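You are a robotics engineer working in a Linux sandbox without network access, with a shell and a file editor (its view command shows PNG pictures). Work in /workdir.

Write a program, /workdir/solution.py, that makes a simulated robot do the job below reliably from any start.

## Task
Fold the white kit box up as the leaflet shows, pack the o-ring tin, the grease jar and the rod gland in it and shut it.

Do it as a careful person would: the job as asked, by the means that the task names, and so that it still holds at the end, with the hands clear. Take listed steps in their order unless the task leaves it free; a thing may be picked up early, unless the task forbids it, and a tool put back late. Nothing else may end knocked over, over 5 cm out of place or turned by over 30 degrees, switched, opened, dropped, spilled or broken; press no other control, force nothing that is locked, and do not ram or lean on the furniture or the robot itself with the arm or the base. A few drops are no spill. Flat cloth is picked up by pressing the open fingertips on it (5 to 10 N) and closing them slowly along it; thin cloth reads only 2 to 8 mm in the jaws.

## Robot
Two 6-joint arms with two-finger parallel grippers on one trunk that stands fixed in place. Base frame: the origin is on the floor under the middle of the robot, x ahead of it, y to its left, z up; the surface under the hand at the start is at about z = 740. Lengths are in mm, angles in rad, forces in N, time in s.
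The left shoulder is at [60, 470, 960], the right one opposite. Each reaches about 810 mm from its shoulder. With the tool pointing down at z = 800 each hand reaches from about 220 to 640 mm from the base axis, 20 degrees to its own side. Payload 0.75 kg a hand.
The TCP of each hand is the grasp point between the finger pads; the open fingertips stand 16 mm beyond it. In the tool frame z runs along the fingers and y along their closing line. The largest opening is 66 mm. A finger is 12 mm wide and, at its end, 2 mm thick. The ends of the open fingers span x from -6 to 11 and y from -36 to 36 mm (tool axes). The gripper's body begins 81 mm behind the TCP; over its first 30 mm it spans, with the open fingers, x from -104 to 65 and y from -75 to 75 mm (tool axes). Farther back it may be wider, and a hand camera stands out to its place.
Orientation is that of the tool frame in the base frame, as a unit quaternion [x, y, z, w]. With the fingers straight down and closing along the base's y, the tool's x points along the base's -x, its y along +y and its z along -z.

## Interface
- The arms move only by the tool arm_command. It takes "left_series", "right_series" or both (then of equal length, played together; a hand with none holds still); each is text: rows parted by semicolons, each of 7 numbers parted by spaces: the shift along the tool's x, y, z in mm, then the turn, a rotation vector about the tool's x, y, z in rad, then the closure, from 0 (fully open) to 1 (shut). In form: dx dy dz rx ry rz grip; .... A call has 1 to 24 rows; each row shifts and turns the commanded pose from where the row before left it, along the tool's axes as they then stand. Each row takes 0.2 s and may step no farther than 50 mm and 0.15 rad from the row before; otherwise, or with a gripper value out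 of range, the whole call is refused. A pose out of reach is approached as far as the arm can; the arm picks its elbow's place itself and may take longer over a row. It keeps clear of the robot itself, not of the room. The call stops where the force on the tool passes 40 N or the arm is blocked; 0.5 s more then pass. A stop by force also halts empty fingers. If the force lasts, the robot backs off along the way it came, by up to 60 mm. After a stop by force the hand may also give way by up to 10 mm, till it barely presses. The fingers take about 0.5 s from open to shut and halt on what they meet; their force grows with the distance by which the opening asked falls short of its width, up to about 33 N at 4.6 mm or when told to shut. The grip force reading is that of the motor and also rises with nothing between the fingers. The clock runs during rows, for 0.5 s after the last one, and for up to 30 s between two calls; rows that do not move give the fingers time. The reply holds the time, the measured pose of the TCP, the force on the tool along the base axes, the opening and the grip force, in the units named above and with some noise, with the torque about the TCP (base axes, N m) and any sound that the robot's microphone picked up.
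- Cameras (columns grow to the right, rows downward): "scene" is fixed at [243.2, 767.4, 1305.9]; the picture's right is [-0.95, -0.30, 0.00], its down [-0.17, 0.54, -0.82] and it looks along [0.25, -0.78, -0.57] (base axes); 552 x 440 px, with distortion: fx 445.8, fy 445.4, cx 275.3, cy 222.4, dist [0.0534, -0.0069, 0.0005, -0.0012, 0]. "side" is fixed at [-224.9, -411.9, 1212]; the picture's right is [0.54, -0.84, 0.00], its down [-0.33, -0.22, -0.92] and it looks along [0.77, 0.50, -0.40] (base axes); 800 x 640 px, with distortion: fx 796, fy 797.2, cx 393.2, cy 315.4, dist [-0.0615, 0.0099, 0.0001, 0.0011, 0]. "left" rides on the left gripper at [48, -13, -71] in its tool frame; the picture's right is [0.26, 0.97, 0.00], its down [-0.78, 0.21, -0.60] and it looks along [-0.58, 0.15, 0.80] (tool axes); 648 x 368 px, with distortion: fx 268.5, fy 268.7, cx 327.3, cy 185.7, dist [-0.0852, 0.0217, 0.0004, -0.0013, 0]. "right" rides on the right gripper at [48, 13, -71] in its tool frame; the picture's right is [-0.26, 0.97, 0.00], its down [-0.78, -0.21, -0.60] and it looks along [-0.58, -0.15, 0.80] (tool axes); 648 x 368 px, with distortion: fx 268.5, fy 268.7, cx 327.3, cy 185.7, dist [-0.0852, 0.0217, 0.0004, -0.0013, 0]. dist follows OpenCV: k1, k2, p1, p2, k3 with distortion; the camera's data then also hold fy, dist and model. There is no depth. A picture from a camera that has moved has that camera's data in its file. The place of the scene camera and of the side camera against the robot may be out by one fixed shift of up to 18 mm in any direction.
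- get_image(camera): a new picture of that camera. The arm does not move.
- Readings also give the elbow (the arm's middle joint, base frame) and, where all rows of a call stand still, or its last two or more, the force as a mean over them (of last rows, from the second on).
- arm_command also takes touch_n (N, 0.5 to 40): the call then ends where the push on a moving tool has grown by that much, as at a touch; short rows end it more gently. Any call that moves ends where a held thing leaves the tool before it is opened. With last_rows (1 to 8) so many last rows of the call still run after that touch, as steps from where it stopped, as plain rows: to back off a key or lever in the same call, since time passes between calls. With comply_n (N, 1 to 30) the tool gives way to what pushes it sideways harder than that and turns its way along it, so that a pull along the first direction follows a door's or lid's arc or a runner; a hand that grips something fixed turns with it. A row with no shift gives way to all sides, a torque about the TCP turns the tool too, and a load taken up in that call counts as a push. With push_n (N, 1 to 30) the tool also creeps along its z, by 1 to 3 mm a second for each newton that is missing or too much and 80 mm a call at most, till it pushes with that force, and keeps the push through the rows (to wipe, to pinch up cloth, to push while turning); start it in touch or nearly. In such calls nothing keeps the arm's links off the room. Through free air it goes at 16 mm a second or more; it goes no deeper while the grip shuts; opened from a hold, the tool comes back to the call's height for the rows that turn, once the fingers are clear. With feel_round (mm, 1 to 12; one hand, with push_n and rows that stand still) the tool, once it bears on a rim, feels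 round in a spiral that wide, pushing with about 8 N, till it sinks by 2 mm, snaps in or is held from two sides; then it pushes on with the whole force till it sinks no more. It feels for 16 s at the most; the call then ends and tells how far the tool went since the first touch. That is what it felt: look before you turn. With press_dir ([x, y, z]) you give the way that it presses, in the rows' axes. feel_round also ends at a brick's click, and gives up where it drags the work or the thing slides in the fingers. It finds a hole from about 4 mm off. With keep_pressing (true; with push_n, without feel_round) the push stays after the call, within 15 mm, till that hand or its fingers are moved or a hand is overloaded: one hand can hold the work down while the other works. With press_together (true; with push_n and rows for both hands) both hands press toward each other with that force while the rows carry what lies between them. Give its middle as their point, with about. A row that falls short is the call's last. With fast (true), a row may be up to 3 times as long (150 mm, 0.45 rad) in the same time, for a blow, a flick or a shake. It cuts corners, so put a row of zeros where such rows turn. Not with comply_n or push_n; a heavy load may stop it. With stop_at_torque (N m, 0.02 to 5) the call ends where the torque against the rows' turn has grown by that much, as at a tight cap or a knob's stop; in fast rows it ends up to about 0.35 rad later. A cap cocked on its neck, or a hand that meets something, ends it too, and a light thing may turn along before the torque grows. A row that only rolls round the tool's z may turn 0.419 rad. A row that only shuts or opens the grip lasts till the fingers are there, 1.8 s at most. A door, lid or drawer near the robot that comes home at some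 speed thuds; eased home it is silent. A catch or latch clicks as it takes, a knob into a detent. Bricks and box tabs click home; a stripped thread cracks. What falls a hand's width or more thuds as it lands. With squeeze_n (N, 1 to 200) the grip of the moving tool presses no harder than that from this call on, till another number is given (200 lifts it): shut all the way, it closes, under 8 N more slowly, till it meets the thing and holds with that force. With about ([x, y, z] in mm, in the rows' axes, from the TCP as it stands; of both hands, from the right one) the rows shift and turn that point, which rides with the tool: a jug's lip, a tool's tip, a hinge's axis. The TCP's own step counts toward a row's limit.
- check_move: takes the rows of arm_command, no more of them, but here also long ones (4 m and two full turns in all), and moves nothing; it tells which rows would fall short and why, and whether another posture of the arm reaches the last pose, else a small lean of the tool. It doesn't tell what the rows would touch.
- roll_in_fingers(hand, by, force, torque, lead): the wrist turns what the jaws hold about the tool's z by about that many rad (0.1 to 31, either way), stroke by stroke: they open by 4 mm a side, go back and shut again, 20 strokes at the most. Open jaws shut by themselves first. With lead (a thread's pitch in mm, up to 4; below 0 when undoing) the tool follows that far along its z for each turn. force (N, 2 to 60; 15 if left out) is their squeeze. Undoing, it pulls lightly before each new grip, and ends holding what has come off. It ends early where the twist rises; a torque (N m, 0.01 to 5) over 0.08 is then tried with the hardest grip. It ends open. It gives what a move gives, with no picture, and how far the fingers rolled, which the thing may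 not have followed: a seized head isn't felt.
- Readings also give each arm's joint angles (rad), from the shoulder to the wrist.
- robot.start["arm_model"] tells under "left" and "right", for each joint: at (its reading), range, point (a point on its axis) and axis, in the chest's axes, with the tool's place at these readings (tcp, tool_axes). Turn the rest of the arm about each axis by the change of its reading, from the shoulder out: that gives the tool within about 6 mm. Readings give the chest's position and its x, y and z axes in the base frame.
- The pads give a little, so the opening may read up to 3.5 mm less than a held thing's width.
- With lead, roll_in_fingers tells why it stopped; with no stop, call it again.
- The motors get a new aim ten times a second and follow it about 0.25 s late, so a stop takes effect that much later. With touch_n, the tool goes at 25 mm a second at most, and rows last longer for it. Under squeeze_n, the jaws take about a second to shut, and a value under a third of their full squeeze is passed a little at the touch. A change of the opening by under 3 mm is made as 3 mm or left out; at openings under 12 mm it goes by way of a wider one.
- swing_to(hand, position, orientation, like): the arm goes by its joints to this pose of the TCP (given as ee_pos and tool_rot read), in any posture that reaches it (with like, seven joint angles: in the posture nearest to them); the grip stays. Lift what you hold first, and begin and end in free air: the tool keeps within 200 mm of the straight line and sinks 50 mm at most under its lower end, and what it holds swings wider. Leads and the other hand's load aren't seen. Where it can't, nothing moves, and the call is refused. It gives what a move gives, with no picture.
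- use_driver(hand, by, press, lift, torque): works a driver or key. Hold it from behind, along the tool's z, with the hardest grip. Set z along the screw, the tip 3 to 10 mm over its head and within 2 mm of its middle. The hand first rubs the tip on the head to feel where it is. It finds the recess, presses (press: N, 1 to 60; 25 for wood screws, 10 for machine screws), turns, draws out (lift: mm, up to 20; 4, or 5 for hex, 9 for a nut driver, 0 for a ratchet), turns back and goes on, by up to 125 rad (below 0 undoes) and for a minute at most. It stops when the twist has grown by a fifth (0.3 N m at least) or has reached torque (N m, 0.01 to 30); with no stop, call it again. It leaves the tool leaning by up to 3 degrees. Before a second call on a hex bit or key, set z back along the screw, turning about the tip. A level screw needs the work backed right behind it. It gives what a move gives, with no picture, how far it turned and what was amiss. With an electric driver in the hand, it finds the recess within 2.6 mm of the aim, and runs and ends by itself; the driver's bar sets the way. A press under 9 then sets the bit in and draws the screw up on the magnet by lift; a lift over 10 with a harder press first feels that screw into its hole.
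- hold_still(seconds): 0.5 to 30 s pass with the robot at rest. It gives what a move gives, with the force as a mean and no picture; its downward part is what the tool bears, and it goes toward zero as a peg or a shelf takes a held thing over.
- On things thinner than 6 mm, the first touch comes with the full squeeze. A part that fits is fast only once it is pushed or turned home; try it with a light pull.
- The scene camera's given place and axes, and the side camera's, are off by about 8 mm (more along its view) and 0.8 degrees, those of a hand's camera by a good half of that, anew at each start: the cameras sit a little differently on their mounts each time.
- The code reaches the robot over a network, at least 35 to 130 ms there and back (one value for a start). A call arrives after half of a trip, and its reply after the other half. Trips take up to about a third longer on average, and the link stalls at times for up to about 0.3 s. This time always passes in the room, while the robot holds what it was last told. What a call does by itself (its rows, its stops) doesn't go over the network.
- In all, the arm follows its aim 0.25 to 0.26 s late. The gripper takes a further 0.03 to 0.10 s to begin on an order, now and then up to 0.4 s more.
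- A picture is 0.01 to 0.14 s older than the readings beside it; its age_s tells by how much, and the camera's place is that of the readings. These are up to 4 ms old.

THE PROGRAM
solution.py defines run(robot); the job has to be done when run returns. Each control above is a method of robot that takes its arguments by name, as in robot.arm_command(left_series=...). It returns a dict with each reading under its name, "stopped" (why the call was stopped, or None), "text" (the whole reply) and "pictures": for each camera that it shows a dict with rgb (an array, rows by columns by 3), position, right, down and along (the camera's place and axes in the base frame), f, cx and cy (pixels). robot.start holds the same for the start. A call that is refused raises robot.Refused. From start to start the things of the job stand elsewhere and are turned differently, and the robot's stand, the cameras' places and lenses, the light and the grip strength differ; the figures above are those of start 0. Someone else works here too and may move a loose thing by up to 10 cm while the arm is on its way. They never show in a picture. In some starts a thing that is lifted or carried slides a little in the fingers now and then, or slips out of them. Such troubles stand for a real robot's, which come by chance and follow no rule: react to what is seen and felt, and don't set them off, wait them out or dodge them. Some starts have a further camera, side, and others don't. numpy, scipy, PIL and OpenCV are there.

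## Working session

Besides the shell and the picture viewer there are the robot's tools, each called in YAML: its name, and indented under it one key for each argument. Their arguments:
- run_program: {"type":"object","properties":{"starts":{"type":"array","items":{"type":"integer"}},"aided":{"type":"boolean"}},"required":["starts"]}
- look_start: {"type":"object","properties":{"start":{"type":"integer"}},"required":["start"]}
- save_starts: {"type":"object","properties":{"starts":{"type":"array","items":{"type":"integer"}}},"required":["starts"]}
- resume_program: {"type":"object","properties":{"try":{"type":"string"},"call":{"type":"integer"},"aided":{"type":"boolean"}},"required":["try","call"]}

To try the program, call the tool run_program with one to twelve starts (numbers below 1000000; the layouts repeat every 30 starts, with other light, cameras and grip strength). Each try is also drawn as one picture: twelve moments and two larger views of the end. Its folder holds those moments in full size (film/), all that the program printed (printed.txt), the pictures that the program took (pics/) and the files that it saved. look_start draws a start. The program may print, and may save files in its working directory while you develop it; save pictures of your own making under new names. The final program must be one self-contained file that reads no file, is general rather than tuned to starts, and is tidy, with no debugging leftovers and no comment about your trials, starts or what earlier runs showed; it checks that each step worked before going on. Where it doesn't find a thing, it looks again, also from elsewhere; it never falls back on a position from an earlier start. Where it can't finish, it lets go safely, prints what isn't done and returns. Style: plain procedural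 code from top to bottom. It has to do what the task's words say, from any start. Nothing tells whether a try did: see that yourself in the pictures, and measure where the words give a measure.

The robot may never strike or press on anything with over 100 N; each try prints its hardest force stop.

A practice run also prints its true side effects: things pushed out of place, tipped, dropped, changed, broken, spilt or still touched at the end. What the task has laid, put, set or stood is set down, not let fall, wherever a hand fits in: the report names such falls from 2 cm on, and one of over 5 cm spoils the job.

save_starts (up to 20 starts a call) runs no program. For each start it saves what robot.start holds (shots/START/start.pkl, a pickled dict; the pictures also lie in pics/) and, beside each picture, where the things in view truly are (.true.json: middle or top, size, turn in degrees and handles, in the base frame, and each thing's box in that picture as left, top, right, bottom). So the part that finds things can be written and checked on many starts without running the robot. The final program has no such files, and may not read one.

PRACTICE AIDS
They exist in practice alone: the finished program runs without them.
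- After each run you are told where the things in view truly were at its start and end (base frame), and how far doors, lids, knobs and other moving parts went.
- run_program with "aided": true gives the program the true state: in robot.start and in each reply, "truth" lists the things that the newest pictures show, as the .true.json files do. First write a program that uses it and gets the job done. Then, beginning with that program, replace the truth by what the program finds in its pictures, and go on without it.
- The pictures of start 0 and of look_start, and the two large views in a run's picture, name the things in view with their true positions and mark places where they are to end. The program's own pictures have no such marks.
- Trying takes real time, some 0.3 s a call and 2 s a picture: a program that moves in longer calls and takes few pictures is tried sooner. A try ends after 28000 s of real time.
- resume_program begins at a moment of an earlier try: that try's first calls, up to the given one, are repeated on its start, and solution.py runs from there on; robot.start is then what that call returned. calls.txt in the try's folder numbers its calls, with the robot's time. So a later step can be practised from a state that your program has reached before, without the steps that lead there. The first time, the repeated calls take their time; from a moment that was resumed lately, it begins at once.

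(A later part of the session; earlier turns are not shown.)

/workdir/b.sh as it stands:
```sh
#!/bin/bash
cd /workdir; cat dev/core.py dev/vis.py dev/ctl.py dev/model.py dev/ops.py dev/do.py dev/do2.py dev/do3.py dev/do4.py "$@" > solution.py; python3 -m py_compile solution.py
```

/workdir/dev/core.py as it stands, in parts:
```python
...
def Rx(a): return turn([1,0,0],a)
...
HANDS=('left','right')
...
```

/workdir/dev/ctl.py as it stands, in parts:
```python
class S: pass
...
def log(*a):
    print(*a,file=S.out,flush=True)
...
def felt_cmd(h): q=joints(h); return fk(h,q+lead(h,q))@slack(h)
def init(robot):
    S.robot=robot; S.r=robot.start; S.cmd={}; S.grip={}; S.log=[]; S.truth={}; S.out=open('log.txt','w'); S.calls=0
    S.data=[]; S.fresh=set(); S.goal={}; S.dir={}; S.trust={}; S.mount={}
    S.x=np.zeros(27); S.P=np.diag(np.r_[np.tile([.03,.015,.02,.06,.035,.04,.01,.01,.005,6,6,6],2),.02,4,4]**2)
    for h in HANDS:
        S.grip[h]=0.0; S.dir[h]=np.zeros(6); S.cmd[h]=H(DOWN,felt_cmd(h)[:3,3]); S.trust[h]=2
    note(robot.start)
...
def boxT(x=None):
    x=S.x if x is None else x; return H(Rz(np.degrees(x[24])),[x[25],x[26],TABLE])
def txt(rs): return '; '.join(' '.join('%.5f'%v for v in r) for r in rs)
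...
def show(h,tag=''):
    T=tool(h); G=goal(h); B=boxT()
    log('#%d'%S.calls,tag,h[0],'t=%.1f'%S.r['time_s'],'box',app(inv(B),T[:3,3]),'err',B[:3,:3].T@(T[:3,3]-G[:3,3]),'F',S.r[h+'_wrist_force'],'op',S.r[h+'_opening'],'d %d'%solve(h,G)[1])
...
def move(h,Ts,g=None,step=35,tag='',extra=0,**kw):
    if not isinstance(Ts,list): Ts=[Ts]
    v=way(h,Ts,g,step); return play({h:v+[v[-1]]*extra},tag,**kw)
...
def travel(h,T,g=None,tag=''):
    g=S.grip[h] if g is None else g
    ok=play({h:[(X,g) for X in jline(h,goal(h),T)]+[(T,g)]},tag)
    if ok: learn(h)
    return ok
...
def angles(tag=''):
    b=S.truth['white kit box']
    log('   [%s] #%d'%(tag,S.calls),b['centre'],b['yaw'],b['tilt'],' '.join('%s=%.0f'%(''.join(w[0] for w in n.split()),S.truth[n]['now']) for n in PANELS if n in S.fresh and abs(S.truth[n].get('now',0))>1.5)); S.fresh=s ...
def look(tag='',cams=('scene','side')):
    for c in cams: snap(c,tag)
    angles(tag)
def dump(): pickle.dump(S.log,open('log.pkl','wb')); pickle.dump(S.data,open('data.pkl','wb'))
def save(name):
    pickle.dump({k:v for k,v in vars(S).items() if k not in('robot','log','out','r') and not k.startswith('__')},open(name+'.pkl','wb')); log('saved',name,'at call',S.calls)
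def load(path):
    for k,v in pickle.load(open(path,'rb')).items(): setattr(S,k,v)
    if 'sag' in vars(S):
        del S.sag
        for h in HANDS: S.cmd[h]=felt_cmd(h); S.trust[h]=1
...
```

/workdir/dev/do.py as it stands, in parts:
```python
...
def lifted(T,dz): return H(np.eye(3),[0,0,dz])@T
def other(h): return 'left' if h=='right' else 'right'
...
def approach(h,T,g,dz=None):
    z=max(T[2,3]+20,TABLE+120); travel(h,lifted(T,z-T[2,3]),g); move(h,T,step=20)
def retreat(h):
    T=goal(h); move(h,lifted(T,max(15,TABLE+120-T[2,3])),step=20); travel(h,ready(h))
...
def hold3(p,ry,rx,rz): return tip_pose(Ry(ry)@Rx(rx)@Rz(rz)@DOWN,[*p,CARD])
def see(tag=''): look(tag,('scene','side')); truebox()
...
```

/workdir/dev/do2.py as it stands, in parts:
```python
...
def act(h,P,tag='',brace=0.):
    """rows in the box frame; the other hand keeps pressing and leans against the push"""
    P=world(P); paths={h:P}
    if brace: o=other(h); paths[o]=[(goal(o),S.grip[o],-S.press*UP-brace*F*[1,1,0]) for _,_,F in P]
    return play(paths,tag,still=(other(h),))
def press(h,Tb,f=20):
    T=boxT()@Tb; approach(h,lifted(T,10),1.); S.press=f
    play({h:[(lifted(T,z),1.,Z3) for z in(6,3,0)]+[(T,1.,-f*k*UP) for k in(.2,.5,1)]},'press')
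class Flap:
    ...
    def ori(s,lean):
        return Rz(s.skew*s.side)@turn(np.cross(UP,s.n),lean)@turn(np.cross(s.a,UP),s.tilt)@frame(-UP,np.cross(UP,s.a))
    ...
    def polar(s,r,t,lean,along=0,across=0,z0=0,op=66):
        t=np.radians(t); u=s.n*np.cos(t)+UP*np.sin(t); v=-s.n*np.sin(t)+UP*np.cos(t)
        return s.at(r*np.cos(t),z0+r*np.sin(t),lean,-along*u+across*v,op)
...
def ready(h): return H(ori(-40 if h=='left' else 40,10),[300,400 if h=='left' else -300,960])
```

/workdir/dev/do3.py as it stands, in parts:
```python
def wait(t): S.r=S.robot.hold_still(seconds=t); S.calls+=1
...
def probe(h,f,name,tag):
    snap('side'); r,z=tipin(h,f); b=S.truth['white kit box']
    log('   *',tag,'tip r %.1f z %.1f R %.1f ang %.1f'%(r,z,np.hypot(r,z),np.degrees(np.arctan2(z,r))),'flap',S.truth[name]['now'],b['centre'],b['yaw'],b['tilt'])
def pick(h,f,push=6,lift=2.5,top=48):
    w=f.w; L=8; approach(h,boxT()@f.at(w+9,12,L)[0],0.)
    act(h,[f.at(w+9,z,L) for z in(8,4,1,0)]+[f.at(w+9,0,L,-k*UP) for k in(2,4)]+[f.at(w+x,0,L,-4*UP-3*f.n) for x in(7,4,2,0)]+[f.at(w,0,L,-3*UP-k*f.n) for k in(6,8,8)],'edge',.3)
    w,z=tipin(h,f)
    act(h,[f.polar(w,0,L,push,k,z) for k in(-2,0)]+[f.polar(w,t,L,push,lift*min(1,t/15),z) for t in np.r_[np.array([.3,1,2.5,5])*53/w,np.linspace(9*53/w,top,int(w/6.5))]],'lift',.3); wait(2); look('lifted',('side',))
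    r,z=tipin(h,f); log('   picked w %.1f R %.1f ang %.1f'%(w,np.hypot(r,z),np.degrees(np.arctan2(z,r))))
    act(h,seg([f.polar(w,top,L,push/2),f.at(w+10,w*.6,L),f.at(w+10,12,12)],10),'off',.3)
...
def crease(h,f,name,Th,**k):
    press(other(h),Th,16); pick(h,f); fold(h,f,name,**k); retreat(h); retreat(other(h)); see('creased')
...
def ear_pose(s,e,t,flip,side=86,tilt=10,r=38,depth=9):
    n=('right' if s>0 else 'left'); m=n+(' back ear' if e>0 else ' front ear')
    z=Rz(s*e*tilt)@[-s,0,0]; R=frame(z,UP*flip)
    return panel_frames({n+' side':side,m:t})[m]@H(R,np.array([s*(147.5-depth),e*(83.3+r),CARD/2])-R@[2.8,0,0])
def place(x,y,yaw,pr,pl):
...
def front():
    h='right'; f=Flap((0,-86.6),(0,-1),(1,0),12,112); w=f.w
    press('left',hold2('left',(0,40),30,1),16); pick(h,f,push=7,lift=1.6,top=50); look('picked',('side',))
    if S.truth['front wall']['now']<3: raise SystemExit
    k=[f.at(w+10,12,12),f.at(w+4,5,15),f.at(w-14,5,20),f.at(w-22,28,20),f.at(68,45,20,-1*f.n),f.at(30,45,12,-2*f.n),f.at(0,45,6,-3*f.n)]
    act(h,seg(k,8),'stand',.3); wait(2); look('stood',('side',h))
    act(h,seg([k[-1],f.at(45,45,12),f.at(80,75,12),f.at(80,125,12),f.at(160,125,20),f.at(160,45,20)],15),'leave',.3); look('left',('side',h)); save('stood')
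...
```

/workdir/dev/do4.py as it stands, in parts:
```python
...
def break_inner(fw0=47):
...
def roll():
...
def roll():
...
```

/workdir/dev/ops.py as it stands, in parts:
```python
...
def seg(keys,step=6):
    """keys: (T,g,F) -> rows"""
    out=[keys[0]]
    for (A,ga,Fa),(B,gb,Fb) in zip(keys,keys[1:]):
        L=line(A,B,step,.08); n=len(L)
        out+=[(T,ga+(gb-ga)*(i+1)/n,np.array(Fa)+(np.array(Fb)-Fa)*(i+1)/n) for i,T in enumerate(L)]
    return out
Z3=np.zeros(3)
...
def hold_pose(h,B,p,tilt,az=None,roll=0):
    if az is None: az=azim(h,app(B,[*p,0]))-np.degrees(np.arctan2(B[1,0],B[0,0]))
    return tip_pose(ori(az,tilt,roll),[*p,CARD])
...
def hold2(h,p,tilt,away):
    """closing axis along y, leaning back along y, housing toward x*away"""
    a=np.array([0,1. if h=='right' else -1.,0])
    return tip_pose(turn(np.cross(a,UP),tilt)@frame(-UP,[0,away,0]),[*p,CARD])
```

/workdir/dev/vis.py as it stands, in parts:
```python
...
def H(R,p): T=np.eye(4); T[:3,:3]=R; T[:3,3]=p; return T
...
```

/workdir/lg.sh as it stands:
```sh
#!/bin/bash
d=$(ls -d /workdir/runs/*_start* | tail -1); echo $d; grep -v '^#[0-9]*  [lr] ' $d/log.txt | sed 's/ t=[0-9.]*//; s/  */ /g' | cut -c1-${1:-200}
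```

```bash
cd /workdir; cat dev/e6.py; sed 's/ t=[0-9.]*//; s/  */ /g' runs/011_start26/log.txt | cut -c1-190 | tail -42; grep -h 'rs=8[4-9]' runs/01*/log.txt | head -5
```

```text
def run(robot):
    init(robot)
    try:
        load('/workdir/runs/008_start26/cal.pkl'); look('0',('scene',)); truebox()
        W=boxT()[:3,:3]
        hold('right',[-30,40],35); look('hold',('scene',)); truebox()
        R=Ry(5)@Rx(-42)@frame([0,0,-1],[1,0,0]); y=55
        tip=lambda x,z:lowtip(R,[x,y,z],1,66)
        travel('left',tip(158,100),0.); move('left',tip(158,10),tag='hover')
        P=[(tip(158,z),0.,np.zeros(3)) for z in(6,3,0)]+[(tip(x,0),0.,np.array([0,0,-2])) for x in(158,155,152,150,149.5)]+[(tip(149.5,0),0.,W@[-f,0,0]) for f in(3,6,6)]
        play({'left':P},'in')
        r=53
        P=[(tip(96.5+r*np.cos(t),r*np.sin(t)),0.,W@([-6*np.cos(t),0,-6*np.sin(t)]+2*np.array([-np.sin(t),0,np.cos(t)]))) for t in np.radians(np.arange(5,41,5))]
        play({'left':P},'lift'); look('lift',('left','scene','side'))
        move('left',[tip(165,40),tip(165,3)],step=10); look('free',('left','scene','side')); truebox()
        R=Ry(20)@Rx(-42)@frame([0,0,-1],[1,0,0])
        move('left',[tip(165,3),tip(143,3)],step=8,tag='under')
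        move('left',[tip(136,15),tip(120,30)],step=5,tag='lift'); look('lift',('left','scene','side'))
        move('left',[tip(160,30)],step=10); look('free',('scene','side')); truebox()
        R=Ry(5)@Rx(-42)@frame([0,0,-1],[1,0,0])
        move('left',[tip(160,30),tip(150,10),tip(130,20),tip(98,30)],step=8,tag='90'); look('90',('left','scene','side'))
        move('left',[tip(140,30)],step=10); look('free',('scene','side')); truebox()
        R=Ry(15)@Rx(-42)@frame([0,0,-1],[1,0,0])
        move('left',[tip(140,30),tip(80,30)],step=8,tag='120'); look('120',('left','scene','side'))
        move('left',[tip(130,30)],step=10); look('free',('scene','side')); truebox()
        move('left',[tip(80,30),tip(62,22)],step=8,tag='150'); look('150',('left','scene','side'))
        move('left',[tip(80,30),tip(130,30)],step=10); look('free',('scene','side')); truebox()
        S.robot.hold_still(seconds=30); look('end')
    finally: dump()
 [0] #34 [388.0, 42.0, 741.0] -6.0 0 {}
#35 r box [-52. 31.4 117.6] err [ 0.4 -2.2 0. ] dq [ 0. -0.2 0.3 -1. 0.2 0.4] F [-9.5, -18.0, 0.4] op 0.0 d 506
#36 hold r box [-52.1 32.8 19.9] err [ 0.4 -0.7 -0.4] dq [ 0.1 -0. 0.1 -1.4 -0. 1.1] F [5.4, 13.7, 25.2] op 0.0 d 503
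 [hold] #37 [389.0, 43.0, 741.0] -6.0 0 {}
#38 l box [126.2 63.8 115.9] err [-0.1 0.1 -4.2] dq [ 0. 0.7 -0.6 -0.3 0.4 0.8] F [-18.9, 10.5, 2.3] op 66.0 d 545
#39 hover l box [124.1 62.8 26.7] err [-2.2 -0.9 -3.3] dq [ 0.2 0.3 -0.1 -0.3 0.1 0.8] F [-17.0, 9.8, 5.3] op 66.0 d 544
#40 lift l box [106.4 67.4 50.7] err [ 1. 3.7 -3.4] dq [-0.3 0.2 0.3 -0.1 -0.3 -0.4] F [29.2, -8.4, -4.2] op 66.0 d 523
#41 l box [133.2 62.7 22.5] err [-0.1 -1. -0.6] dq [ 0.1 0.1 0. 0.2 -0.2 -0.2] F [-7.3, 1.9, 4.9] op 66.0 d 551
 [free] #42 [387.0, 45.0, 741.0] -5.0 0 {'right side': 10.8}
#43 under l box [59.2 68. 53.4] err [ 7.5 4.4 -2.2] dq [-0.8 0.6 -0.7 0.2 -0.3 -0.5] F [22.7, -8.9, -7.8] op 66.0 d 491
#44 over l box [44.7 65.8 59.6] err [ 0.5 2.2 -2. ] dq [-0.2 0.1 0.3 0.1 -0.3 -0.7] F [-4.2, 2.0, 6.8] op 66.0 d 506
 [over] #46 [386.0, 45.0, 741.0] -4.0 0 {'right side': 138.1, 'right back ear': -6.4, 'right front ear': -6.4}
#47 over l box [42.3 65.9 55.3] err [4.5 2.2 2. ] dq [-0.5 -0.3 0.3 0.8 -0.5 -1. ] F [15.6, -4.7, 10.8] op 66.0 d 501
 [over] #49 [386.0, 45.0, 741.0] -4.0 0 {'right side': 144.3, 'right back ear': -21.2, 'right front ear': -21.3}
#50 over l box [40.2 65.4 52.5] err [5.4 1.7 5.5] dq [-0.5 -0.6 0.3 0.8 -0.4 -1.4] F [17.7, -4.1, 17.0] op 65.5 d 498
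 [over] #52 [386.0, 45.0, 741.0] -4.0 0 {'right side': 149.9, 'right back ear': -38.1, 'right front ear': -38.2}
#53 over l box [39.1 65.1 49.4] err [6.1 1.5 9.2] dq [-0.5 -1.1 0.3 0.6 -0.3 -1.2] F [9.2, 1.3, 24.4] op 64.5 d 497
 [over] #55 [386.0, 45.0, 741.0] -4.0 0 {'right side': 152.8, 'right back ear': -44.5, 'right front ear': -51.2}
#56 over l box [39.3 65.9 48.1] err [ 6.7 2.2 11.3] dq [-0.6 -1.5 0.6 0.8 -0.5 -2. ] F [12.8, 0.4, 32.3] op 63.7 d 497
 [over] #58 [386.0, 45.0, 741.0] -4.0 0 {'right side': 153.2, 'right back ear': -44.3, 'right front ear': -53.0}
#59 l box [103.9 62.7 66.9] err [-2.1 -1. -3.4] dq [ 0.2 -0.1 1. 0.1 -0.8 0.1] F [-23.1, 9.7, 3.7] op 66.0 d 563
 [free] #61 [386.0, 45.0, 741.0] -4.0 0 {'left back ear': 0.6, 'right side': 89.0, 'right back ear': -21.8, 'right front ear': -25.6}
saved side at call 61
```

```bash
cd /workdir; cat >> dev/do4.py <<'E'
def fold(h,f,name,end=138,force=5,op=30,over=0):
    w=f.w; r=w*.74
    k=[f.at(w+10,12,12),f.at(w+6,3,12),f.at(w*.88,3,12),f.at(w*.75,w*.3,12,-2*f.n),f.at(w*.4,w*.5,12,-3*f.n,(op+66)/2)]
    k+=[f.polar(r,t,12+max(0,t-90)*.2,0,force*t/end,2.7,op) for t in np.linspace(90,end,4)]
    P=seg(k)
    if over:
        for u in np.linspace(0,1,6)[1:]: T,g,F=f.polar(r,end+(152-end)*u,22,0,force,2.7,op); P.append((T,g,F-u*over*UP))
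        k.append(P[-1])
    act(h,P,'fold',.3); wait(2); probe(h,f,name,'held'); wait(2); probe(h,f,name,'held'); angles()
    act(h,seg([k[-1],f.at(-w*.4,w*.65,18,Z3,op),f.at(0,w*.8,15,Z3,op),f.at(18,w*.8,10,Z3,op+10),f.at(18,w+25,5,Z3,op+10)],12),'leave',.3)
def ear(s,e,end=142,t0=-15,side=88):
    h='left' if e>0 else 'right'; o=other(h); press(o,hold_pose(o,boxT(),(0,-170 if e>0 else 200),10),12)
    at=lambda t,g:(ear_pose(s,e,t,-e,side,tilt=0),g,Z3); T=boxT()@at(t0,.5)[0]
    approach(h,lifted(T,40),.3); move(h,T,step=12,tag='down'); act(h,[at(t0,g) for g in(.7,1,1,1)],'grip')
    act(h,[at(t,1.) for t in np.linspace(t0,end,20)],'turn'); wait(2); look('held',('side',))
    act(h,[at(t,1.) for t in np.linspace(end,83,9)],'back'); act(h,[at(83,.6)]*3,'open'); retreat(h); retreat(o); see('ear')
E
cat > dev/e18.py <<'E'
def run(robot):
    init(robot)
    try:
        load('/workdir/runs/008_start26/cal.pkl'); travel('left',ready('left')); travel('right',ready('right')); see()
        crease('right',Flap((-96.5,-20),(-1,0),(0,1),20,53),'left side',hold3((35,10),-10,-36,115),over=14); save('near')
        place(350,30,0,(0,-120),(0,200)); save('placed')
        crease('left',Flap((96.5,40),(1,0),(0,-1),38,53),'right side',hold3((-35,10),-11,34,17),over=14); save('sides')
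        for s,e in((-1,-1),(1,-1),(-1,1),(1,1)): ear(s,e)
        save('ears'); front(); break_inner(); save('broken'); roll()
    finally: dump()
E
./b.sh dev/e18.py
```

```text
(no output)
```

resume_program:
  try: "008_start26"
  call: 33
  aided: true

```text
start 26: the program ran to its end; ended at 373 s after 147 calls; force stops 1, the hardest at 46 N; side effects: kit box is still touched; picture: runs/026_start26/film.png
truly, at the start (base frame, mm): white kit box middle [388.0, 42.0, 741.0], turned -6.0 degrees; o-ring tin middle [306.0, -241.0, 751.0], turned -98.0 degrees; white kit box inside top [388.0, 44.0, 743.0], turned -6.0 degrees; grease jar middle [536.0, -163.0, 752.0], turned 99.0 degrees; rod gland middle [406.0, -210.0, 751.0], turned -26.0 degrees; white kit box left side middle [265.0, 54.0, 741.0], turned to 0.0 degrees (shut 90.0, open 0.0); white kit box back wall middle [399.0, 155.0, 741.0], turned to -0.0 degrees (shut 90.0, open 0.0); white kit box front wall middle [377.0, -70.0, 741.0], turned to -0.0 degrees (shut 90.0, open 0.0); white kit box left back ear middle [276.0, 166.0, 741.0], turned to 0.0 degrees (shut 90.0, open 0.0); white kit box left front ear middle [255.0, -58.0, 741.0], turned to -0.0 degrees (shut 90.0, open 0.0); white kit box wall top middle [374.0, -100.0, 741.0], turned to -0.0 degrees (shut 90.0, open 0.0); white kit box right side middle [511.0, 30.0, 741.0], turned to 0.0 degrees (shut 90.0, open 0.0); white kit box inner wall middle [371.0, -129.0, 741.0], turned to -0.0 degrees (shut 90.0, open 0.0); white kit box right back ear middle [521.0, 142.0, 741.0], turned to 0.0 degrees (shut 90.0, open 0.0); white kit box right front ear middle [499.0, -82.0, 741.0], turned to -0.0 degrees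 (shut 90.0, open 0.0); white kit box lid middle [410.0, 263.0, 741.0], turned to 0.0 degrees (shut 90.0, open 0.0)
truly, at the end (base frame, mm): white kit box middle [342.0, 30.0, 741.0], turned 1.0 degrees; o-ring tin middle [306.0, -241.0, 751.0], turned -98.0 degrees; white kit box inside top [342.0, 31.0, 743.0], turned 1.0 degrees; grease jar middle [536.0, -163.0, 752.0], turned 99.0 degrees; rod gland middle [406.0, -210.0, 751.0], turned -26.0 degrees; white kit box inner wall middle [345.0, -143.0, 743.0], turned to -1.1 degrees (shut 90.0, open 0.0); white kit box wall top middle [344.0, -114.0, 743.0], turned to -1.4 degrees (shut 90.0, open 0.0); white kit box back wall middle [340.0, 143.0, 741.0], turned to 0.1 degrees (shut 90.0, open 0.0); white kit box front wall middle [344.0, -84.0, 742.0], turned to 1.8 degrees (shut 90.0, open 0.0); white kit box right back ear middle [409.0, 119.0, 769.0], turned to 79.7 degrees (shut 90.0, open 0.0); white kit box right side middle [439.0, 31.0, 768.0], turned to 88.2 degrees (shut 90.0, open 0.0); white kit box right front ear middle [412.0, -58.0, 769.0], turned to 78.9 degrees (shut 90.0, open 0.0); white kit box left side middle [219.0, 28.0, 742.0], turned to 0.1 degrees (shut 90.0, open 0.0); white kit box left back ear middle [217.0, 140.0, 742.0], turned to 0.1 degrees (shut 90.0, open 0.0); white kit box left front ear middle [221.0, -85.0, 742.0], turned to 0.5 degrees (shut 90.0, open 0.0); white kit box lid middle [338.0, 251.0, 742.0], turned to -0.1 degrees (shut 90.0, open 0.0)
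truly, parts that move: white kit box left side turns from 90 (shut) to 0 (open) degrees: 0 at the start, 0 to 0.1 on the way, 0.1 at the end; white kit box back wall turns from 90 (shut) to 0 (open) degrees: -0 at the start, -1.4 to 0.2 on the way, 0.1 at the end; white kit box front wall turns from 90 (shut) to 0 (open) degrees: -0 at the start, -0.2 to 1.8 on the way, 1.8 at the end; white kit box left back ear turns from 90 (shut) to 0 (open) degrees: 0 at the start, 0 to 0.1 on the way, 0.1 at the end; white kit box left front ear turns from 90 (shut) to 0 (open) degrees: -0 at the start, -0 to 0.5 on the way, 0.5 at the end; white kit box wall top turns from 90 (shut) to 0 (open) degrees: -0 at the start, -1.4 to 0.6 on the way, -1.4 at the end; white kit box right side turns from 90 (shut) to 0 (open) degrees: 0 at the start, 0 to 159.2 on the way, 88.2 at the end; white kit box inner wall turns from 90 (shut) to 0 (open) degrees: -0 at the start, -1.1 to 0.5 on the way, -1.1 at the end
```

```bash
cd /workdir; ./lg.sh 170 | grep -E '\[[a-z ]*\] #|\*|>>|!!|saved|picked|fold|over|down r|pinch'
```

```text
 [] #37 [388.0, 42.0, 741.0] -6.0 0 
 >> ["right hand out of reach, approached as far as the arm can: row 5 (row 5: the arm would meet the robot's body; short by 9.0 mm and 0.0 rad)"]
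 >> ["right hand out of reach, approached as far as the arm can: row 1 (row 1: the arm would meet the robot's body; short by 12.0 mm and 0.017 rad)"]
 [lifted] #46 [387.0, 44.0, 741.0] -6.0 0 
 picked w 62.2 R 69.2 ang 64.0
 >> ["right hand out of reach, approached as far as the arm can: row 7 (row 7: the arm would meet the robot's body; short by 18.0 mm and 0.017 rad)"]
 >> ["right hand out of reach, approached as far as the arm can: row 1 (row 1: the arm would meet the robot's body; short by 10.0 mm and 0.017 rad)", 'stopped in row 2 (l
#48 fold r box [-138.5 -18.1 45.4] err [0. 0. 0.] F [1.6, 4.3, -5.1] op 66.0 d 466
#48 fold l box [28.2 24.1 17.9] err [0. 0. 0.] F [-6.0, 5.8, 2.0] op 0.0 d 445
 * held tip r 71.4 z 22.5 R 74.9 ang 17.5 flap 0.1 [386.0, 45.0, 741.0] -6.0 0
 * held tip r 71.3 z 22.7 R 74.8 ang 17.7 flap 0.1 [386.0, 45.0, 741.0] -6.0 0
 [] #52 [386.0, 45.0, 741.0] -6.0 0 
 [creased] #59 [384.0, 47.0, 741.0] -6.0 0 
saved near at call 59
 [placed] #72 [353.0, 32.0, 742.0] -1.0 0 
saved placed at call 72
 [lifted] #81 [349.0, 31.0, 741.0] 0.0 0 rs=14
 picked w 53.1 R 42.1 ang 57.1
#84 fold l box [55.2 45.1 42.9] err [1. 1.8 0.1] F [10.3, -4.9, 25.6] op 29.1 d 480
#84 fold r box [-38.8 -0.2 18.8] err [-3.8 -1.9 -0.6] F [2.1, 4.3, 13.5] op 0.0 d 454
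 * held tip r -37.3 z 15.8 R 40.5 ang 157.0 flap 159.0 [348.0, 31.0, 741.0] 1.0 0
 * held tip r -37.5 z 15.8 R 40.7 ang 157.2 flap 159.2 [348.0, 31.0, 741.0] 1.0 0
 [] #88 [348.0, 31.0, 741.0] 1.0 0 rs=159 rfe=-73 rbe=-66
 [creased] #95 [348.0, 29.0, 741.0] 1.0 0 rfe=-39
saved sides at call 95
#102 down r box [-108.9 -123.3 43. ] err [-0.4 -0.6 0. ] F [1.8, 2.6, 5.4] op 45.8 d 413
 [held] #106 [348.0, 29.0, 742.0] 1.0 0 
 [ear] #114 [346.0, 32.0, 742.0] 1.0 0 rfe=-39
#120 down r box [ 105.9 -117.7 41.5] err [-1.2 -0.4 -1.5] F [4.8, 4.8, 5.7] op 46.0 d 558
 [held] #124 [346.0, 32.0, 743.0] 1.0 0 rs=87 rfe=141 l=2
 [ear] #132 [345.0, 33.0, 742.0] 1.0 0 rfe=79
 >> ["left hand out of reach, approached as far as the arm can: row 4 (row 4: the arm would meet the robot's body; short by 6.0 mm and 0.0 rad)"]
 >> ["left hand out of reach, approached as far as the arm can: row 1 (row 1: the arm would meet the robot's body; short by 7.0 mm and 0.0 rad)"]
 [held] #143 [345.0, 33.0, 742.0] 1.0 0 rs=88 rfe=79
 [ear] #151 [343.0, 31.0, 742.0] 1.0 0 rfe=79
 [held] #161 [342.0, 31.0, 743.0] 1.0 0 rs=89 rfe=79 rbe=142
 [ear] #169 [342.0, 29.0, 742.0] 1.0 0 rfe=79
saved ears at call 169
 [lifted] #178 [342.0, 29.0, 741.0] 1.0 0 rs=88 rfe=79 rbe=80 fw=2
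 picked w 110.5 R 107.9 ang 54.0
 [picked] #180 [342.0, 30.0, 741.0] 1.0 0 rs=88 rfe=79 rbe=80 fw=2
```

```bash
cd /workdir; cat >> dev/do4.py <<'E'
def tip_tray(s,e,top=40):
    h='left' if e>0 else 'right'; p=np.array([0,86.6*e,1.35])
    def at(a,g,F=Z3): R=Rx(-e*a); return H(R,p-R@p)@ear_pose(s,e,86,-e,88,tilt=0,r=34,depth=16),g,F
    T=boxT()@at(0,1)[0]; approach(h,lifted(T,45),.5); move(h,T,step=12,tag='down'); act(h,[at(0,g) for g in(.7,1,1,1)],'grip')
    act(h,[at(a,1.,-2*UP) for a in np.linspace(0,top,12)],'tilt'); wait(1); look('tilted',('side','scene'))
    act(h,[at(a,1.) for a in np.linspace(top,0,10)]+[at(0,.5)]*3,'back'); retreat(h); see('tipped')
def front():
    h='right'; f=Flap((0,-86.6),(0,-1),(1,0),12,112); w=f.w
    press('left',hold2('left',(0,40),30,1),14); approach(h,boxT()@f.at(w+10,12,12)[0],0.)
    k=[f.at(w+10,12,12),f.at(w+4,6,15),f.at(w-14,6,20),f.at(w-22,28,20),f.at(68,45,20,-1*f.n),f.at(30,45,12,-2*f.n),f.at(0,45,6,-3*f.n)]
    act(h,seg(k,8),'stand',.3); wait(1); look('stood',('side',h))
    act(h,seg([k[-1],f.at(45,45,12),f.at(80,75,12),f.at(80,125,12),f.at(160,125,20)],15),'leave',.3); look('left',('side',h)); save('stood')
def crease(h,f,name,Th,push=6,**k):
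    press(other(h),Th,16); pick(h,f,push); fold(h,f,name,**k); retreat(h); retreat(other(h)); see('creased')
E
cat > dev/e18.py <<'E'
def run(robot):
    init(robot)
    try:
        load('/workdir/runs/008_start26/cal.pkl'); travel('left',ready('left')); travel('right',ready('right')); see()
        place(435,40,0,(0,-120),(0,200))
        crease('right',Flap((-96.5,-20),(-1,0),(0,1),20,53),'left side',hold3((35,10),-10,-36,115),10,over=9); save('near')
        place(350,30,0,(0,-120),(0,200)); save('placed')
        crease('left',Flap((96.5,40),(1,0),(0,-1),38,53),'right side',hold3((-35,10),-11,34,17),10,over=9); save('sides')
        for s,e in((-1,-1),(1,-1),(-1,1),(1,1)): ear(s,e)
        save('ears'); tip_tray(-1,-1); save('tipped'); front(); break_inner(); save('broken'); roll()
    finally: dump()
E
./b.sh dev/e18.py; cat > l2.sh <<'E'
#!/bin/bash
/workdir/lg.sh ${1:-150} | grep -E "\[[a-z ]*\] #|\*|>>|!!|saved|picked|${2:-zzzz}"
E
chmod +x l2.sh
```

```text
(no output)
```

resume_program:
  try: "008_start26"
  call: 33
  aided: true

```text
start 26: the program ran to its end; ended at 464 s after 199 calls; force stops 0; side effects: kit box is still touched; kit box inner is still touched; picture: runs/027_start26/film.png
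truly, at the start (base frame, mm): white kit box middle [388.0, 42.0, 741.0], turned -6.0 degrees; o-ring tin middle [306.0, -241.0, 751.0], turned -98.0 degrees; white kit box inside top [388.0, 44.0, 743.0], turned -6.0 degrees; grease jar middle [536.0, -163.0, 752.0], turned 99.0 degrees; rod gland middle [406.0, -210.0, 751.0], turned -26.0 degrees; white kit box left side middle [265.0, 54.0, 741.0], turned to 0.0 degrees (shut 90.0, open 0.0); white kit box back wall middle [399.0, 155.0, 741.0], turned to -0.0 degrees (shut 90.0, open 0.0); white kit box front wall middle [377.0, -70.0, 741.0], turned to -0.0 degrees (shut 90.0, open 0.0); white kit box left back ear middle [276.0, 166.0, 741.0], turned to 0.0 degrees (shut 90.0, open 0.0); white kit box left front ear middle [255.0, -58.0, 741.0], turned to -0.0 degrees (shut 90.0, open 0.0); white kit box wall top middle [374.0, -100.0, 741.0], turned to -0.0 degrees (shut 90.0, open 0.0); white kit box right side middle [511.0, 30.0, 741.0], turned to 0.0 degrees (shut 90.0, open 0.0); white kit box inner wall middle [371.0, -129.0, 741.0], turned to -0.0 degrees (shut 90.0, open 0.0); white kit box right back ear middle [521.0, 142.0, 741.0], turned to 0.0 degrees (shut 90.0, open 0.0); white kit box right front ear middle [499.0, -82.0, 741.0], turned to -0.0 degrees (shut 90.0, open 0.0); white kit box lid middle [410.0, 263.0, 741.0], turned to 0.0 degrees (shut 90.0, open 0.0)
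truly, at the end (base frame, mm): white kit box middle [342.0, 33.0, 741.0], turned 5.0 degrees; o-ring tin middle [306.0, -241.0, 751.0], turned -98.0 degrees; white kit box inside top [342.0, 34.0, 743.0], turned 5.0 degrees; grease jar middle [540.0, -165.0, 752.0], turned 96.0 degrees; rod gland middle [406.0, -210.0, 751.0], turned -26.0 degrees; white kit box wall top middle [351.0, -53.0, 798.0], turned to 23.2 degrees (shut 90.0, open 0.0); white kit box inner wall middle [349.0, -36.0, 779.0], turned to 122.3 degrees (shut 90.0, open 0.0); white kit box front wall middle [351.0, -54.0, 768.0], turned to 89.5 degrees (shut 90.0, open 0.0); white kit box back wall middle [332.0, 146.0, 741.0], turned to 0.1 degrees (shut 90.0, open 0.0); white kit box left back ear middle [265.0, 114.0, 770.0], turned to 79.4 degrees (shut 90.0, open 0.0); white kit box right back ear middle [403.0, 127.0, 770.0], turned to 80.0 degrees (shut 90.0, open 0.0); white kit box left side middle [245.0, 23.0, 768.0], turned to 86.6 degrees (shut 90.0, open 0.0); white kit box right side middle [440.0, 42.0, 768.0], turned to 86.7 degrees (shut 90.0, open 0.0); white kit box lid middle [321.0, 253.0, 742.0], turned to -0.1 degrees (shut 90.0, open 0.0); white kit box left lid wing middle [209.0, 246.0, 742.0], turned to 0.1 degrees (shut 90.0, open 0.0); white kit box right lid wing middle [433.0, 267.0, 742.0], turned to 0.2 degrees (shut 90.0, open 0.0)
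truly, parts that move: white kit box left side turns from 90 (shut) to 0 (open) degrees: 0 at the start, 0 to 145.7 on the way, 86.6 at the end; white kit box back wall turns from 90 (shut) to 0 (open) degrees: -0 at the start, -2.1 to 0.4 on the way, 0.1 at the end; white kit box front wall turns from 90 (shut) to 0 (open) degrees: -0 at the start, -1.5 to 91.3 on the way, 89.5 at the end; white kit box left back ear turns from 90 (shut) to 0 (open) degrees: 0 at the start, -25.7 to 141.5 on the way, 79.4 at the end; white kit box left front ear turns from 90 (shut) to 0 (open) degrees: -0 at the start, -25.7 to 141.4 on the way, 89.5 at the end; white kit box wall top turns from 90 (shut) to 0 (open) degrees: -0 at the start, -0.4 to 27.6 on the way, 23.2 at the end; white kit box right side turns from 90 (shut) to 0 (open) degrees: 0 at the start, 0 to 159.6 on the way, 86.7 at the end; white kit box inner wall turns from 90 (shut) to 0 (open) degrees: -0 at the start, -0 to 125.5 on the way, 122.3 at the end
```

```bash
cd /workdir; ./l2.sh 170 'fold [lr]|over r|tilt r|pinch r|[0-9] down r'
```

```text
 [] #37 [388.0, 42.0, 741.0] -6.0 0 
 [placed] #50 [431.0, 43.0, 742.0] -1.0 0 
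 [lifted] #59 [433.0, 46.0, 741.0] 0.0 0 ls=5
 picked w 53.6 R 37.6 ang 60.5
#62 fold r box [-55.3 -21.4 41.1] err [-0.6 -3.7 -2.1] F [-7.1, -7.7, 23.0] op 29.9 d 491
#62 fold l box [37.4 29.4 17. ] err [5.6 7.9 0.1] F [9.4, -1.2, 14.8] op 0.0 d 472
 * held tip r -34.8 z 17.7 R 39.0 ang 153.0 flap 144.6 [443.0, 51.0, 741.0] 1.0 0
 * held tip r -35.1 z 17.3 R 39.1 ang 153.8 flap 145.7 [443.0, 51.0, 741.0] 1.0 0
 [] #66 [443.0, 51.0, 741.0] 1.0 0 ls=146 lfe=-26 lbe=-26
 [creased] #73 [440.0, 51.0, 741.0] 1.0 0 ls=85 lfe=-10 lbe=-10
saved near at call 73
 [placed] #86 [361.0, 32.0, 742.0] -1.0 0 lfe=-10 lbe=-10
saved placed at call 86
 [lifted] #95 [356.0, 32.0, 741.0] 1.0 0 rs=42 ls=84 lfe=-10 lbe=-10
 picked w 52.7 R 49.8 ang 47.0
#98 fold l box [54. 44. 44.5] err [-0.3 0.7 1.6] F [13.2, -5.3, 21.5] op 28.9 d 486
#98 fold r box [-39.7 0. 18.6] err [-4.7 -1.7 -0.8] F [1.8, 5.5, 14.3] op 0.0 d 458
 * held tip r -39.2 z 16.4 R 42.5 ang 157.3 flap 159.1 [355.0, 32.0, 741.0] 1.0 0
 * held tip r -39.4 z 16.0 R 42.5 ang 157.8 flap 159.6 [355.0, 32.0, 741.0] 1.0 0
 [] #102 [355.0, 32.0, 741.0] 1.0 0 rs=160 rfe=-74 rbe=-71 ls=84 lfe=-10 lbe=-10
 [creased] #109 [356.0, 30.0, 741.0] 1.0 0 rfe=-39 lfe=-10 lbe=-10
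saved sides at call 109
#116 down r box [-108. -123.6 42.3] err [ 0.5 -0.9 -0.7] F [2.1, 3.7, 5.4] op 46.3 d 417
 [held] #120 [356.0, 30.0, 742.0] 1.0 0 ls=88 lfe=141 lbe=-10
 [ear] #128 [354.0, 32.0, 742.0] 2.0 0 rfe=-39 lfe=80 lbe=-10
#134 down r box [ 106.3 -117. 41.1] err [-0.8 0.3 -1.9] F [5.8, 5.2, 5.0] op 46.0 d 567
 [held] #138 [354.0, 32.0, 743.0] 2.0 0 rs=87 rfe=141 lbe=-10
 [ear] #146 [353.0, 33.0, 742.0] 2.0 0 rfe=79 lfe=80 lbe=-10
 [held] #157 [352.0, 33.0, 742.0] 2.0 1 rs=88 rfe=79 ls=89 lfe=80 lbe=142
 [ear] #165 [350.0, 30.0, 742.0] 2.0 0 rfe=79 lfe=80 lbe=80
 [held] #175 [349.0, 31.0, 742.0] 2.0 1 rs=89 rfe=79 rbe=142 ls=85 lfe=80 lbe=80
 [ear] #183 [347.0, 28.0, 742.0] 2.0 0 rfe=79 lfe=80 lbe=80
saved ears at call 183
#186 down r box [-61.8 -86. 38.9] err [-0.7 -0.2 1.3] F [2.1, 5.4, 5.8] op 33.0 d 465
#188 tilt r box [ -62.6 -110.7 30. ] err [-1.6 -1.3 0.4] F [0.4, 3.0, 8.0] op 2.1 d 346
 [tilted] #191 [342.0, 10.0, 793.0] 5.0 36 rs=86 rfe=81 ls=86 lfe=83 lbe=80 fw=36 bw=-2
 [tipped] #196 [341.0, 31.0, 742.0] 5.0 0 rfe=79 lfe=80 lbe=80 fw=16
saved tipped at call 196
 [stood] #205 [343.0, 31.0, 741.0] 5.0 0 rs=83 rfe=90 rbe=80 ls=81 lfe=90 lbe=79 fw=90
 [left] #208 [342.0, 32.0, 741.0] 5.0 0 rs=83 rfe=80 rbe=80 ls=81 lfe=80 lbe=79 fw=47
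saved stood at call 208
 [gripped] #210 [342.0, 32.0, 741.0] 5.0 0 rs=83 rfe=80 rbe=80 ls=81 lfe=80 lbe=79 fw=45
 [bent] #212 [342.0, 32.0, 741.0] 5.0 0 rs=83 rfe=79 rbe=80 ls=81 lfe=80 lbe=79 fw=39 wt=13 iw=20
 [bent] #214 [342.0, 32.0, 741.0] 5.0 0 rs=83 rfe=79 rbe=80 ls=81 lfe=80 lbe=79 fw=21 wt=11 iw=84
 [held] #216 [342.0, 32.0, 741.0] 5.0 0 rs=83 rfe=79 rbe=80 ls=81 lfe=80 lbe=79 fw=21 wt=10 iw=85
 [broken] #219 [342.0, 32.0, 741.0] 5.0 0 rs=83 rfe=79 rbe=80 ls=81 lfe=80 lbe=79 fw=39 iw=48
saved broken at call 219
#221 over r box [ 0.1 -77.8 63.4] err [0.7 2.1 4.2] F [-9.9, -12.9, 10.4] op 42.6 d 432
 [over] #222 [342.0, 32.0, 741.0] 5.0 0 rs=82 rfe=97 rbe=80 ls=81 lfe=96 lbe=79 fw=91 wt=10 iw=93
#223 down r box [ 0.6 -72.9 57.2] err [ 1.2 6.1 14.1] F [-11.4, -17.1, 18.3] op 29.1 d 471
 [down] #225 [342.0, 32.0, 741.0] 5.0 0 rs=83 rfe=90 rbe=80 ls=83 lfe=90 lbe=79 fw=90 wt=16 iw=112
saved down at call 225
#226 pinch r box [ 1. -74.5 55.6] err [ 1.6 8.6 19.2] F [-4.0, 1.5, 21.4] op 22.6 d 481
 [pinched] #229 [342.0, 33.0, 741.0] 5.0 0 rs=86 rfe=90 rbe=80 ls=86 lfe=90 lbe=79 fw=90 wt=28 iw=126
saved pinched at call 229
 [opened] #232 [342.0, 33.0, 741.0] 5.0 0 rs=87 rfe=90 rbe=80 ls=87 lfe=90 lbe=79 fw=90 wt=23 iw=122
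```

```bash
cd /workdir; cat >> dev/do4.py <<'E'
def clamp():
    h='right'; f=Flap((0,-86.6),(0,-1),(1,0),12,112,0)
    def at(r,z,lean,op,F=Z3): R=f.ori(lean); return H(R,f.o+f.n*r+UP*z-R@[2.8,-f.side*op/2,16.07]),1-op/66,F
    k=[at(-24,28,0,28),at(-31,24,0,35),at(-31,12,0,35,-2*UP)]
    act(h,seg(k,3)+[k[-1]]*2,'lower'); look('low',('side',h))
    k=[k[-1],at(-22,10,0,26,-2*UP),at(-14,9,0,17,-2*UP)]
    act(h,seg(k,2)+[k[-1]]*2,'pinch'); look('half',('side',h))
    k=[k[-1],at(-7,9,0,7),at(-3.5,9,0,0)]
    act(h,seg(k,2)+[k[-1]]*3,'pinch'); wait(2); look('pinched',('side',h)); save('pinched')
    act(h,[at(-16,9,0,25)]*3,'open'); look('opened',('side',h))
E
cat > dev/e17.py <<'E'
def run(robot):
    init(robot)
    try:
        load('/workdir/runs/027_start26/pinched.pkl'); clamp()
    finally: dump()
E
./b.sh dev/e17.py
```

```text
(no output)
```

resume_program:
  try: "027_start26"
  call: 229
  aided: true

```text
start 26: the program ran to its end; ended at 473 s after 13 calls; force stops 0; side effects: kit box is still touched; kit box front is still touched; kit box inner is still touched; picture: runs/028_start26/film.png
truly, at the start (base frame, mm): white kit box middle [388.0, 42.0, 741.0], turned -6.0 degrees; o-ring tin middle [306.0, -241.0, 751.0], turned -98.0 degrees; white kit box inside top [388.0, 44.0, 743.0], turned -6.0 degrees; grease jar middle [536.0, -163.0, 752.0], turned 99.0 degrees; rod gland middle [406.0, -210.0, 751.0], turned -26.0 degrees; white kit box left side middle [265.0, 54.0, 741.0], turned to 0.0 degrees (shut 90.0, open 0.0); white kit box back wall middle [399.0, 155.0, 741.0], turned to -0.0 degrees (shut 90.0, open 0.0); white kit box front wall middle [377.0, -70.0, 741.0], turned to -0.0 degrees (shut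 90.0, open 0.0); white kit box left back ear middle [276.0, 166.0, 741.0], turned to 0.0 degrees (shut 90.0, open 0.0); white kit box left front ear middle [255.0, -58.0, 741.0], turned to -0.0 degrees (shut 90.0, open 0.0); white kit box wall top middle [374.0, -100.0, 741.0], turned to -0.0 degrees (shut 90.0, open 0.0); white kit box right side middle [511.0, 30.0, 741.0], turned to 0.0 degrees (shut 90.0, open 0.0); white kit box inner wall middle [371.0, -129.0, 741.0], turned to -0.0 degrees (shut 90.0, open 0.0); white kit box right back ear middle [521.0, 142.0, 741.0], turned to 0.0 degrees (shut 90.0, open 0.0); white kit box right front ear middle [499.0, -82.0, 741.0], turned to -0.0 degrees (shut 90.0, open 0.0); white kit box lid middle [410.0, 263.0, 741.0], turned to 0.0 degrees (shut 90.0, open 0.0)
truly, at the end (base frame, mm): white kit box middle [342.0, 28.0, 743.0], turned 5.0 degrees; o-ring tin middle [306.0, -241.0, 751.0], turned -98.0 degrees; white kit box inside top [341.0, 29.0, 744.0], turned 5.0 degrees; grease jar middle [540.0, -165.0, 752.0], turned 96.0 degrees; rod gland middle [406.0, -210.0, 751.0], turned -26.0 degrees; white kit box inner wall middle [348.0, -45.0, 778.0], turned to 121.8 degrees (shut 90.0, open 0.0); white kit box front wall middle [350.0, -58.0, 771.0], turned to 89.8 degrees (shut 90.0, open 0.0); white kit box wall top middle [349.0, -56.0, 800.0], turned to 37.9 degrees (shut 90.0, open 0.0); white kit box back wall middle [331.0, 140.0, 741.0], turned to 0.9 degrees (shut 90.0, open 0.0); white kit box left back ear middle [265.0, 110.0, 769.0], turned to 79.3 degrees (shut 90.0, open 0.0); white kit box right back ear middle [401.0, 123.0, 769.0], turned to 79.9 degrees (shut 90.0, open 0.0); white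 kit box left side middle [244.0, 19.0, 769.0], turned to 87.9 degrees (shut 90.0, open 0.0); white kit box right side middle [438.0, 37.0, 769.0], turned to 88.0 degrees (shut 90.0, open 0.0); white kit box lid middle [321.0, 248.0, 741.0], turned to -0.0 degrees (shut 90.0, open 0.0); white kit box left lid wing middle [208.0, 241.0, 742.0], turned to 0.1 degrees (shut 90.0, open 0.0); white kit box right lid wing middle [432.0, 262.0, 742.0], turned to 0.2 degrees (shut 90.0, open 0.0)
truly, parts that move: white kit box left side turns from 90 (shut) to 0 (open) degrees: 0 at the start, 0 to 145.7 on the way, 87.9 at the end; white kit box back wall turns from 90 (shut) to 0 (open) degrees: -0 at the start, -2.1 to 0.9 on the way, 0.9 at the end; white kit box front wall turns from 90 (shut) to 0 (open) degrees: -0 at the start, -1.5 to 91.3 on the way, 89.8 at the end; white kit box left back ear turns from 90 (shut) to 0 (open) degrees: 0 at the start, -25.7 to 141.5 on the way, 79.3 at the end; white kit box left front ear turns from 90 (shut) to 0 (open) degrees: -0 at the start, -25.7 to 141.4 on the way, 89.7 at the end; white kit box wall top turns from 90 (shut) to 0 (open) degrees: -0 at the start, -0.4 to 48.3 on the way, 37.9 at the end; white kit box right side turns from 90 (shut) to 0 (open) degrees: 0 at the start, 0 to 159.6 on the way, 88 at the end; white kit box inner wall turns from 90 (shut) to 0 (open) degrees: -0 at the start, -0 to 128.5 on the way, 121.8 at the end
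```

```bash
cd /workdir; ./l2.sh 170 ' r box'
```

```text
#230 lower r box [ -1.8 -72. 26.2] err [-1.2 1.1 -2.1] F [-5.0, -8.7, 5.6] op 35.1 d 489
 [low] #232 [342.0, 33.0, 741.0] 5.0 0 rs=87 rfe=90 rbe=80 ls=87 lbe=79 fw=90 wt=20 iw=128
#233 pinch r box [ -4.8 -78.5 20.7] err [-4.2 2.6 -4.6] F [10.3, 23.0, -5.0] op 17.7 d 483
 [half] #235 [340.0, 31.0, 741.0] 5.0 0 rs=88 rfe=90 rbe=80 ls=88 lbe=79 fw=90 wt=44 iw=124
 >> ['stopped in row 1 (right hand): the held thing left the tool; the commanded pose is now the measured one']
#236 stopped r box [ -4.8 -79.8 21.1] err [-4.2 3.3 -4.2] F [1.7, 2.7, 0.4] op 17.7 d 481
#236 pinch r box [ -4.8 -79.8 21.1] err [0. 0. 0.] F [1.7, 2.7, 0.4] op 17.7 d 482
 [pinched] #239 [341.0, 30.0, 741.0] 5.0 0 rs=88 rfe=90 rbe=80 ls=88 lbe=79 fw=90 wt=47 iw=122
saved pinched at call 239
#240 open r box [ -2.4 -79. 30.8] err [-1.8 4.1 5.5] F [8.6, 20.5, -8.3] op 25.2 d 481
 [opened] #242 [342.0, 28.0, 743.0] 5.0 1 rs=88 rfe=90 rbe=80 ls=88 lbe=79 fw=90 wt=38 iw=122
```

```bash
cd /workdir; cat >> dev/do4.py <<'E'
def jaws(h,g,n=3,**kw):
    S.r=S.robot.arm_command(**{h+'_series':txt([[0]*6+[g]]*n)},**kw); S.calls+=1; S.grip[h]=g
    log('   >>',[l for l in S.r['text'].split('\n') if not l.startswith(('left_','right_','time_s','chest','left joints','right joints','truth','stops so far'))],S.r[h+'_opening'],S.r[h+'_grip_force'])
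E
cat > dev/e17.py <<'E'
def run(robot):
    init(robot)
    try:
        load('/workdir/runs/028_start26/pinched.pkl'); h='right'; S.cmd[h]=felt_cmd(h); retreat('left'); see()
        jaws(h,1.); look('shut',('side',h)); wait(3); look('shut',('side',)); show(h)
        jaws(h,.6); look('open',('side',h)); 
        jaws(h,1.); look('shut',('side',h)); 
        jaws(h,.6); look('open',('side',h)); save('x'); retreat(h); see(); look('',HANDS)
    finally: dump()
E
./b.sh dev/e17.py
```

```text
(no output)
```

resume_program:
  try: "028_start26"
  call: 239
  aided: true

```text
start 26: the program ran to its end; ended at 495 s after 24 calls; force stops 0; side effects: kit box front is still touched; kit box inner is still touched; kit box left dust is still touched; picture: runs/029_start26/film.png
truly, at the start (base frame, mm): white kit box middle [388.0, 42.0, 741.0], turned -6.0 degrees; o-ring tin middle [306.0, -241.0, 751.0], turned -98.0 degrees; white kit box inside top [388.0, 44.0, 743.0], turned -6.0 degrees; grease jar middle [536.0, -163.0, 752.0], turned 99.0 degrees; rod gland middle [406.0, -210.0, 751.0], turned -26.0 degrees; white kit box left side middle [265.0, 54.0, 741.0], turned to 0.0 degrees (shut 90.0, open 0.0); white kit box back wall middle [399.0, 155.0, 741.0], turned to -0.0 degrees (shut 90.0, open 0.0); white kit box front wall middle [377.0, -70.0, 741.0], turned to -0.0 degrees (shut 90.0, open 0.0); white kit box left back ear middle [276.0, 166.0, 741.0], turned to 0.0 degrees (shut 90.0, open 0.0); white kit box left front ear middle [255.0, -58.0, 741.0], turned to -0.0 degrees (shut 90.0, open 0.0); white kit box wall top middle [374.0, -100.0, 741.0], turned to -0.0 degrees (shut 90.0, open 0.0); white kit box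 right side middle [511.0, 30.0, 741.0], turned to 0.0 degrees (shut 90.0, open 0.0); white kit box inner wall middle [371.0, -129.0, 741.0], turned to -0.0 degrees (shut 90.0, open 0.0); white kit box right back ear middle [521.0, 142.0, 741.0], turned to 0.0 degrees (shut 90.0, open 0.0); white kit box right front ear middle [499.0, -82.0, 741.0], turned to -0.0 degrees (shut 90.0, open 0.0); white kit box lid middle [410.0, 263.0, 741.0], turned to 0.0 degrees (shut 90.0, open 0.0)
truly, at the end (base frame, mm): white kit box middle [311.0, -224.0, 922.0], turned 9.0 degrees; o-ring tin middle [306.0, -241.0, 751.0], turned -98.0 degrees; white kit box inside top [310.0, -222.0, 923.0], turned 9.0 degrees; grease jar middle [540.0, -165.0, 752.0], turned 96.0 degrees; rod gland middle [406.0, -210.0, 751.0], turned -26.0 degrees; white kit box inner wall middle [304.0, -297.0, 960.0], turned to 121.9 degrees (shut 90.0, open 0.0); white kit box front wall middle [307.0, -308.0, 956.0], turned to 90.1 degrees (shut 90.0, open 0.0); white kit box wall top middle [294.0, -304.0, 982.0], turned to 45.6 degrees (shut 90.0, open 0.0); white kit box left side middle [212.0, -236.0, 904.0], turned to 88.6 degrees (shut 90.0, open 0.0); white kit box right side middle [385.0, -209.0, 988.0], turned to 88.7 degrees (shut 90.0, open 0.0); white kit box left back ear middle [229.0, -144.0, 907.0], turned to 78.9 degrees (shut 90.0, open 0.0); white kit box right back ear middle [350.0, -125.0, 965.0], turned to 79.5 degrees (shut 90.0, open 0.0); white kit box back wall middle [300.0, -113.0, 906.0], turned to -6.1 degrees (shut 90.0, open 0.0); white kit box lid middle [297.0, -8.0, 879.0], turned to -3.9 degrees (shut 90.0, open 0.0); white kit box left lid wing middle [197.0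, -21.0, 829.0], turned to -1.6 degrees (shut 90.0, open 0.0); white kit box lid flap middle [295.0, 91.0, 851.0], turned to 0.3 degrees (shut 90.0, open 0.0)
truly, parts that move: white kit box left side turns from 90 (shut) to 0 (open) degrees: 0 at the start, 0 to 88.6 on the way, 88.6 at the end; white kit box back wall turns from 90 (shut) to 0 (open) degrees: -0 at the start, -6.2 to 0.3 on the way, -6.1 at the end; white kit box front wall turns from 90 (shut) to 0 (open) degrees: -0 at the start, -0 to 90.6 on the way, 90.1 at the end; white kit box left back ear turns from 90 (shut) to 0 (open) degrees: 0 at the start, 0 to 79.4 on the way, 78.9 at the end; white kit box left front ear turns from 90 (shut) to 0 (open) degrees: -0 at the start, -0 to 90 on the way, 89.7 at the end; white kit box wall top turns from 90 (shut) to 0 (open) degrees: -0 at the start, -0 to 58.7 on the way, 45.6 at the end; white kit box right side turns from 90 (shut) to 0 (open) degrees: 0 at the start, 0 to 88.7 on the way, 88.7 at the end; white kit box inner wall turns from 90 (shut) to 0 (open) degrees: -0 at the start, -0 to 128.5 on the way, 121.9 at the end
```

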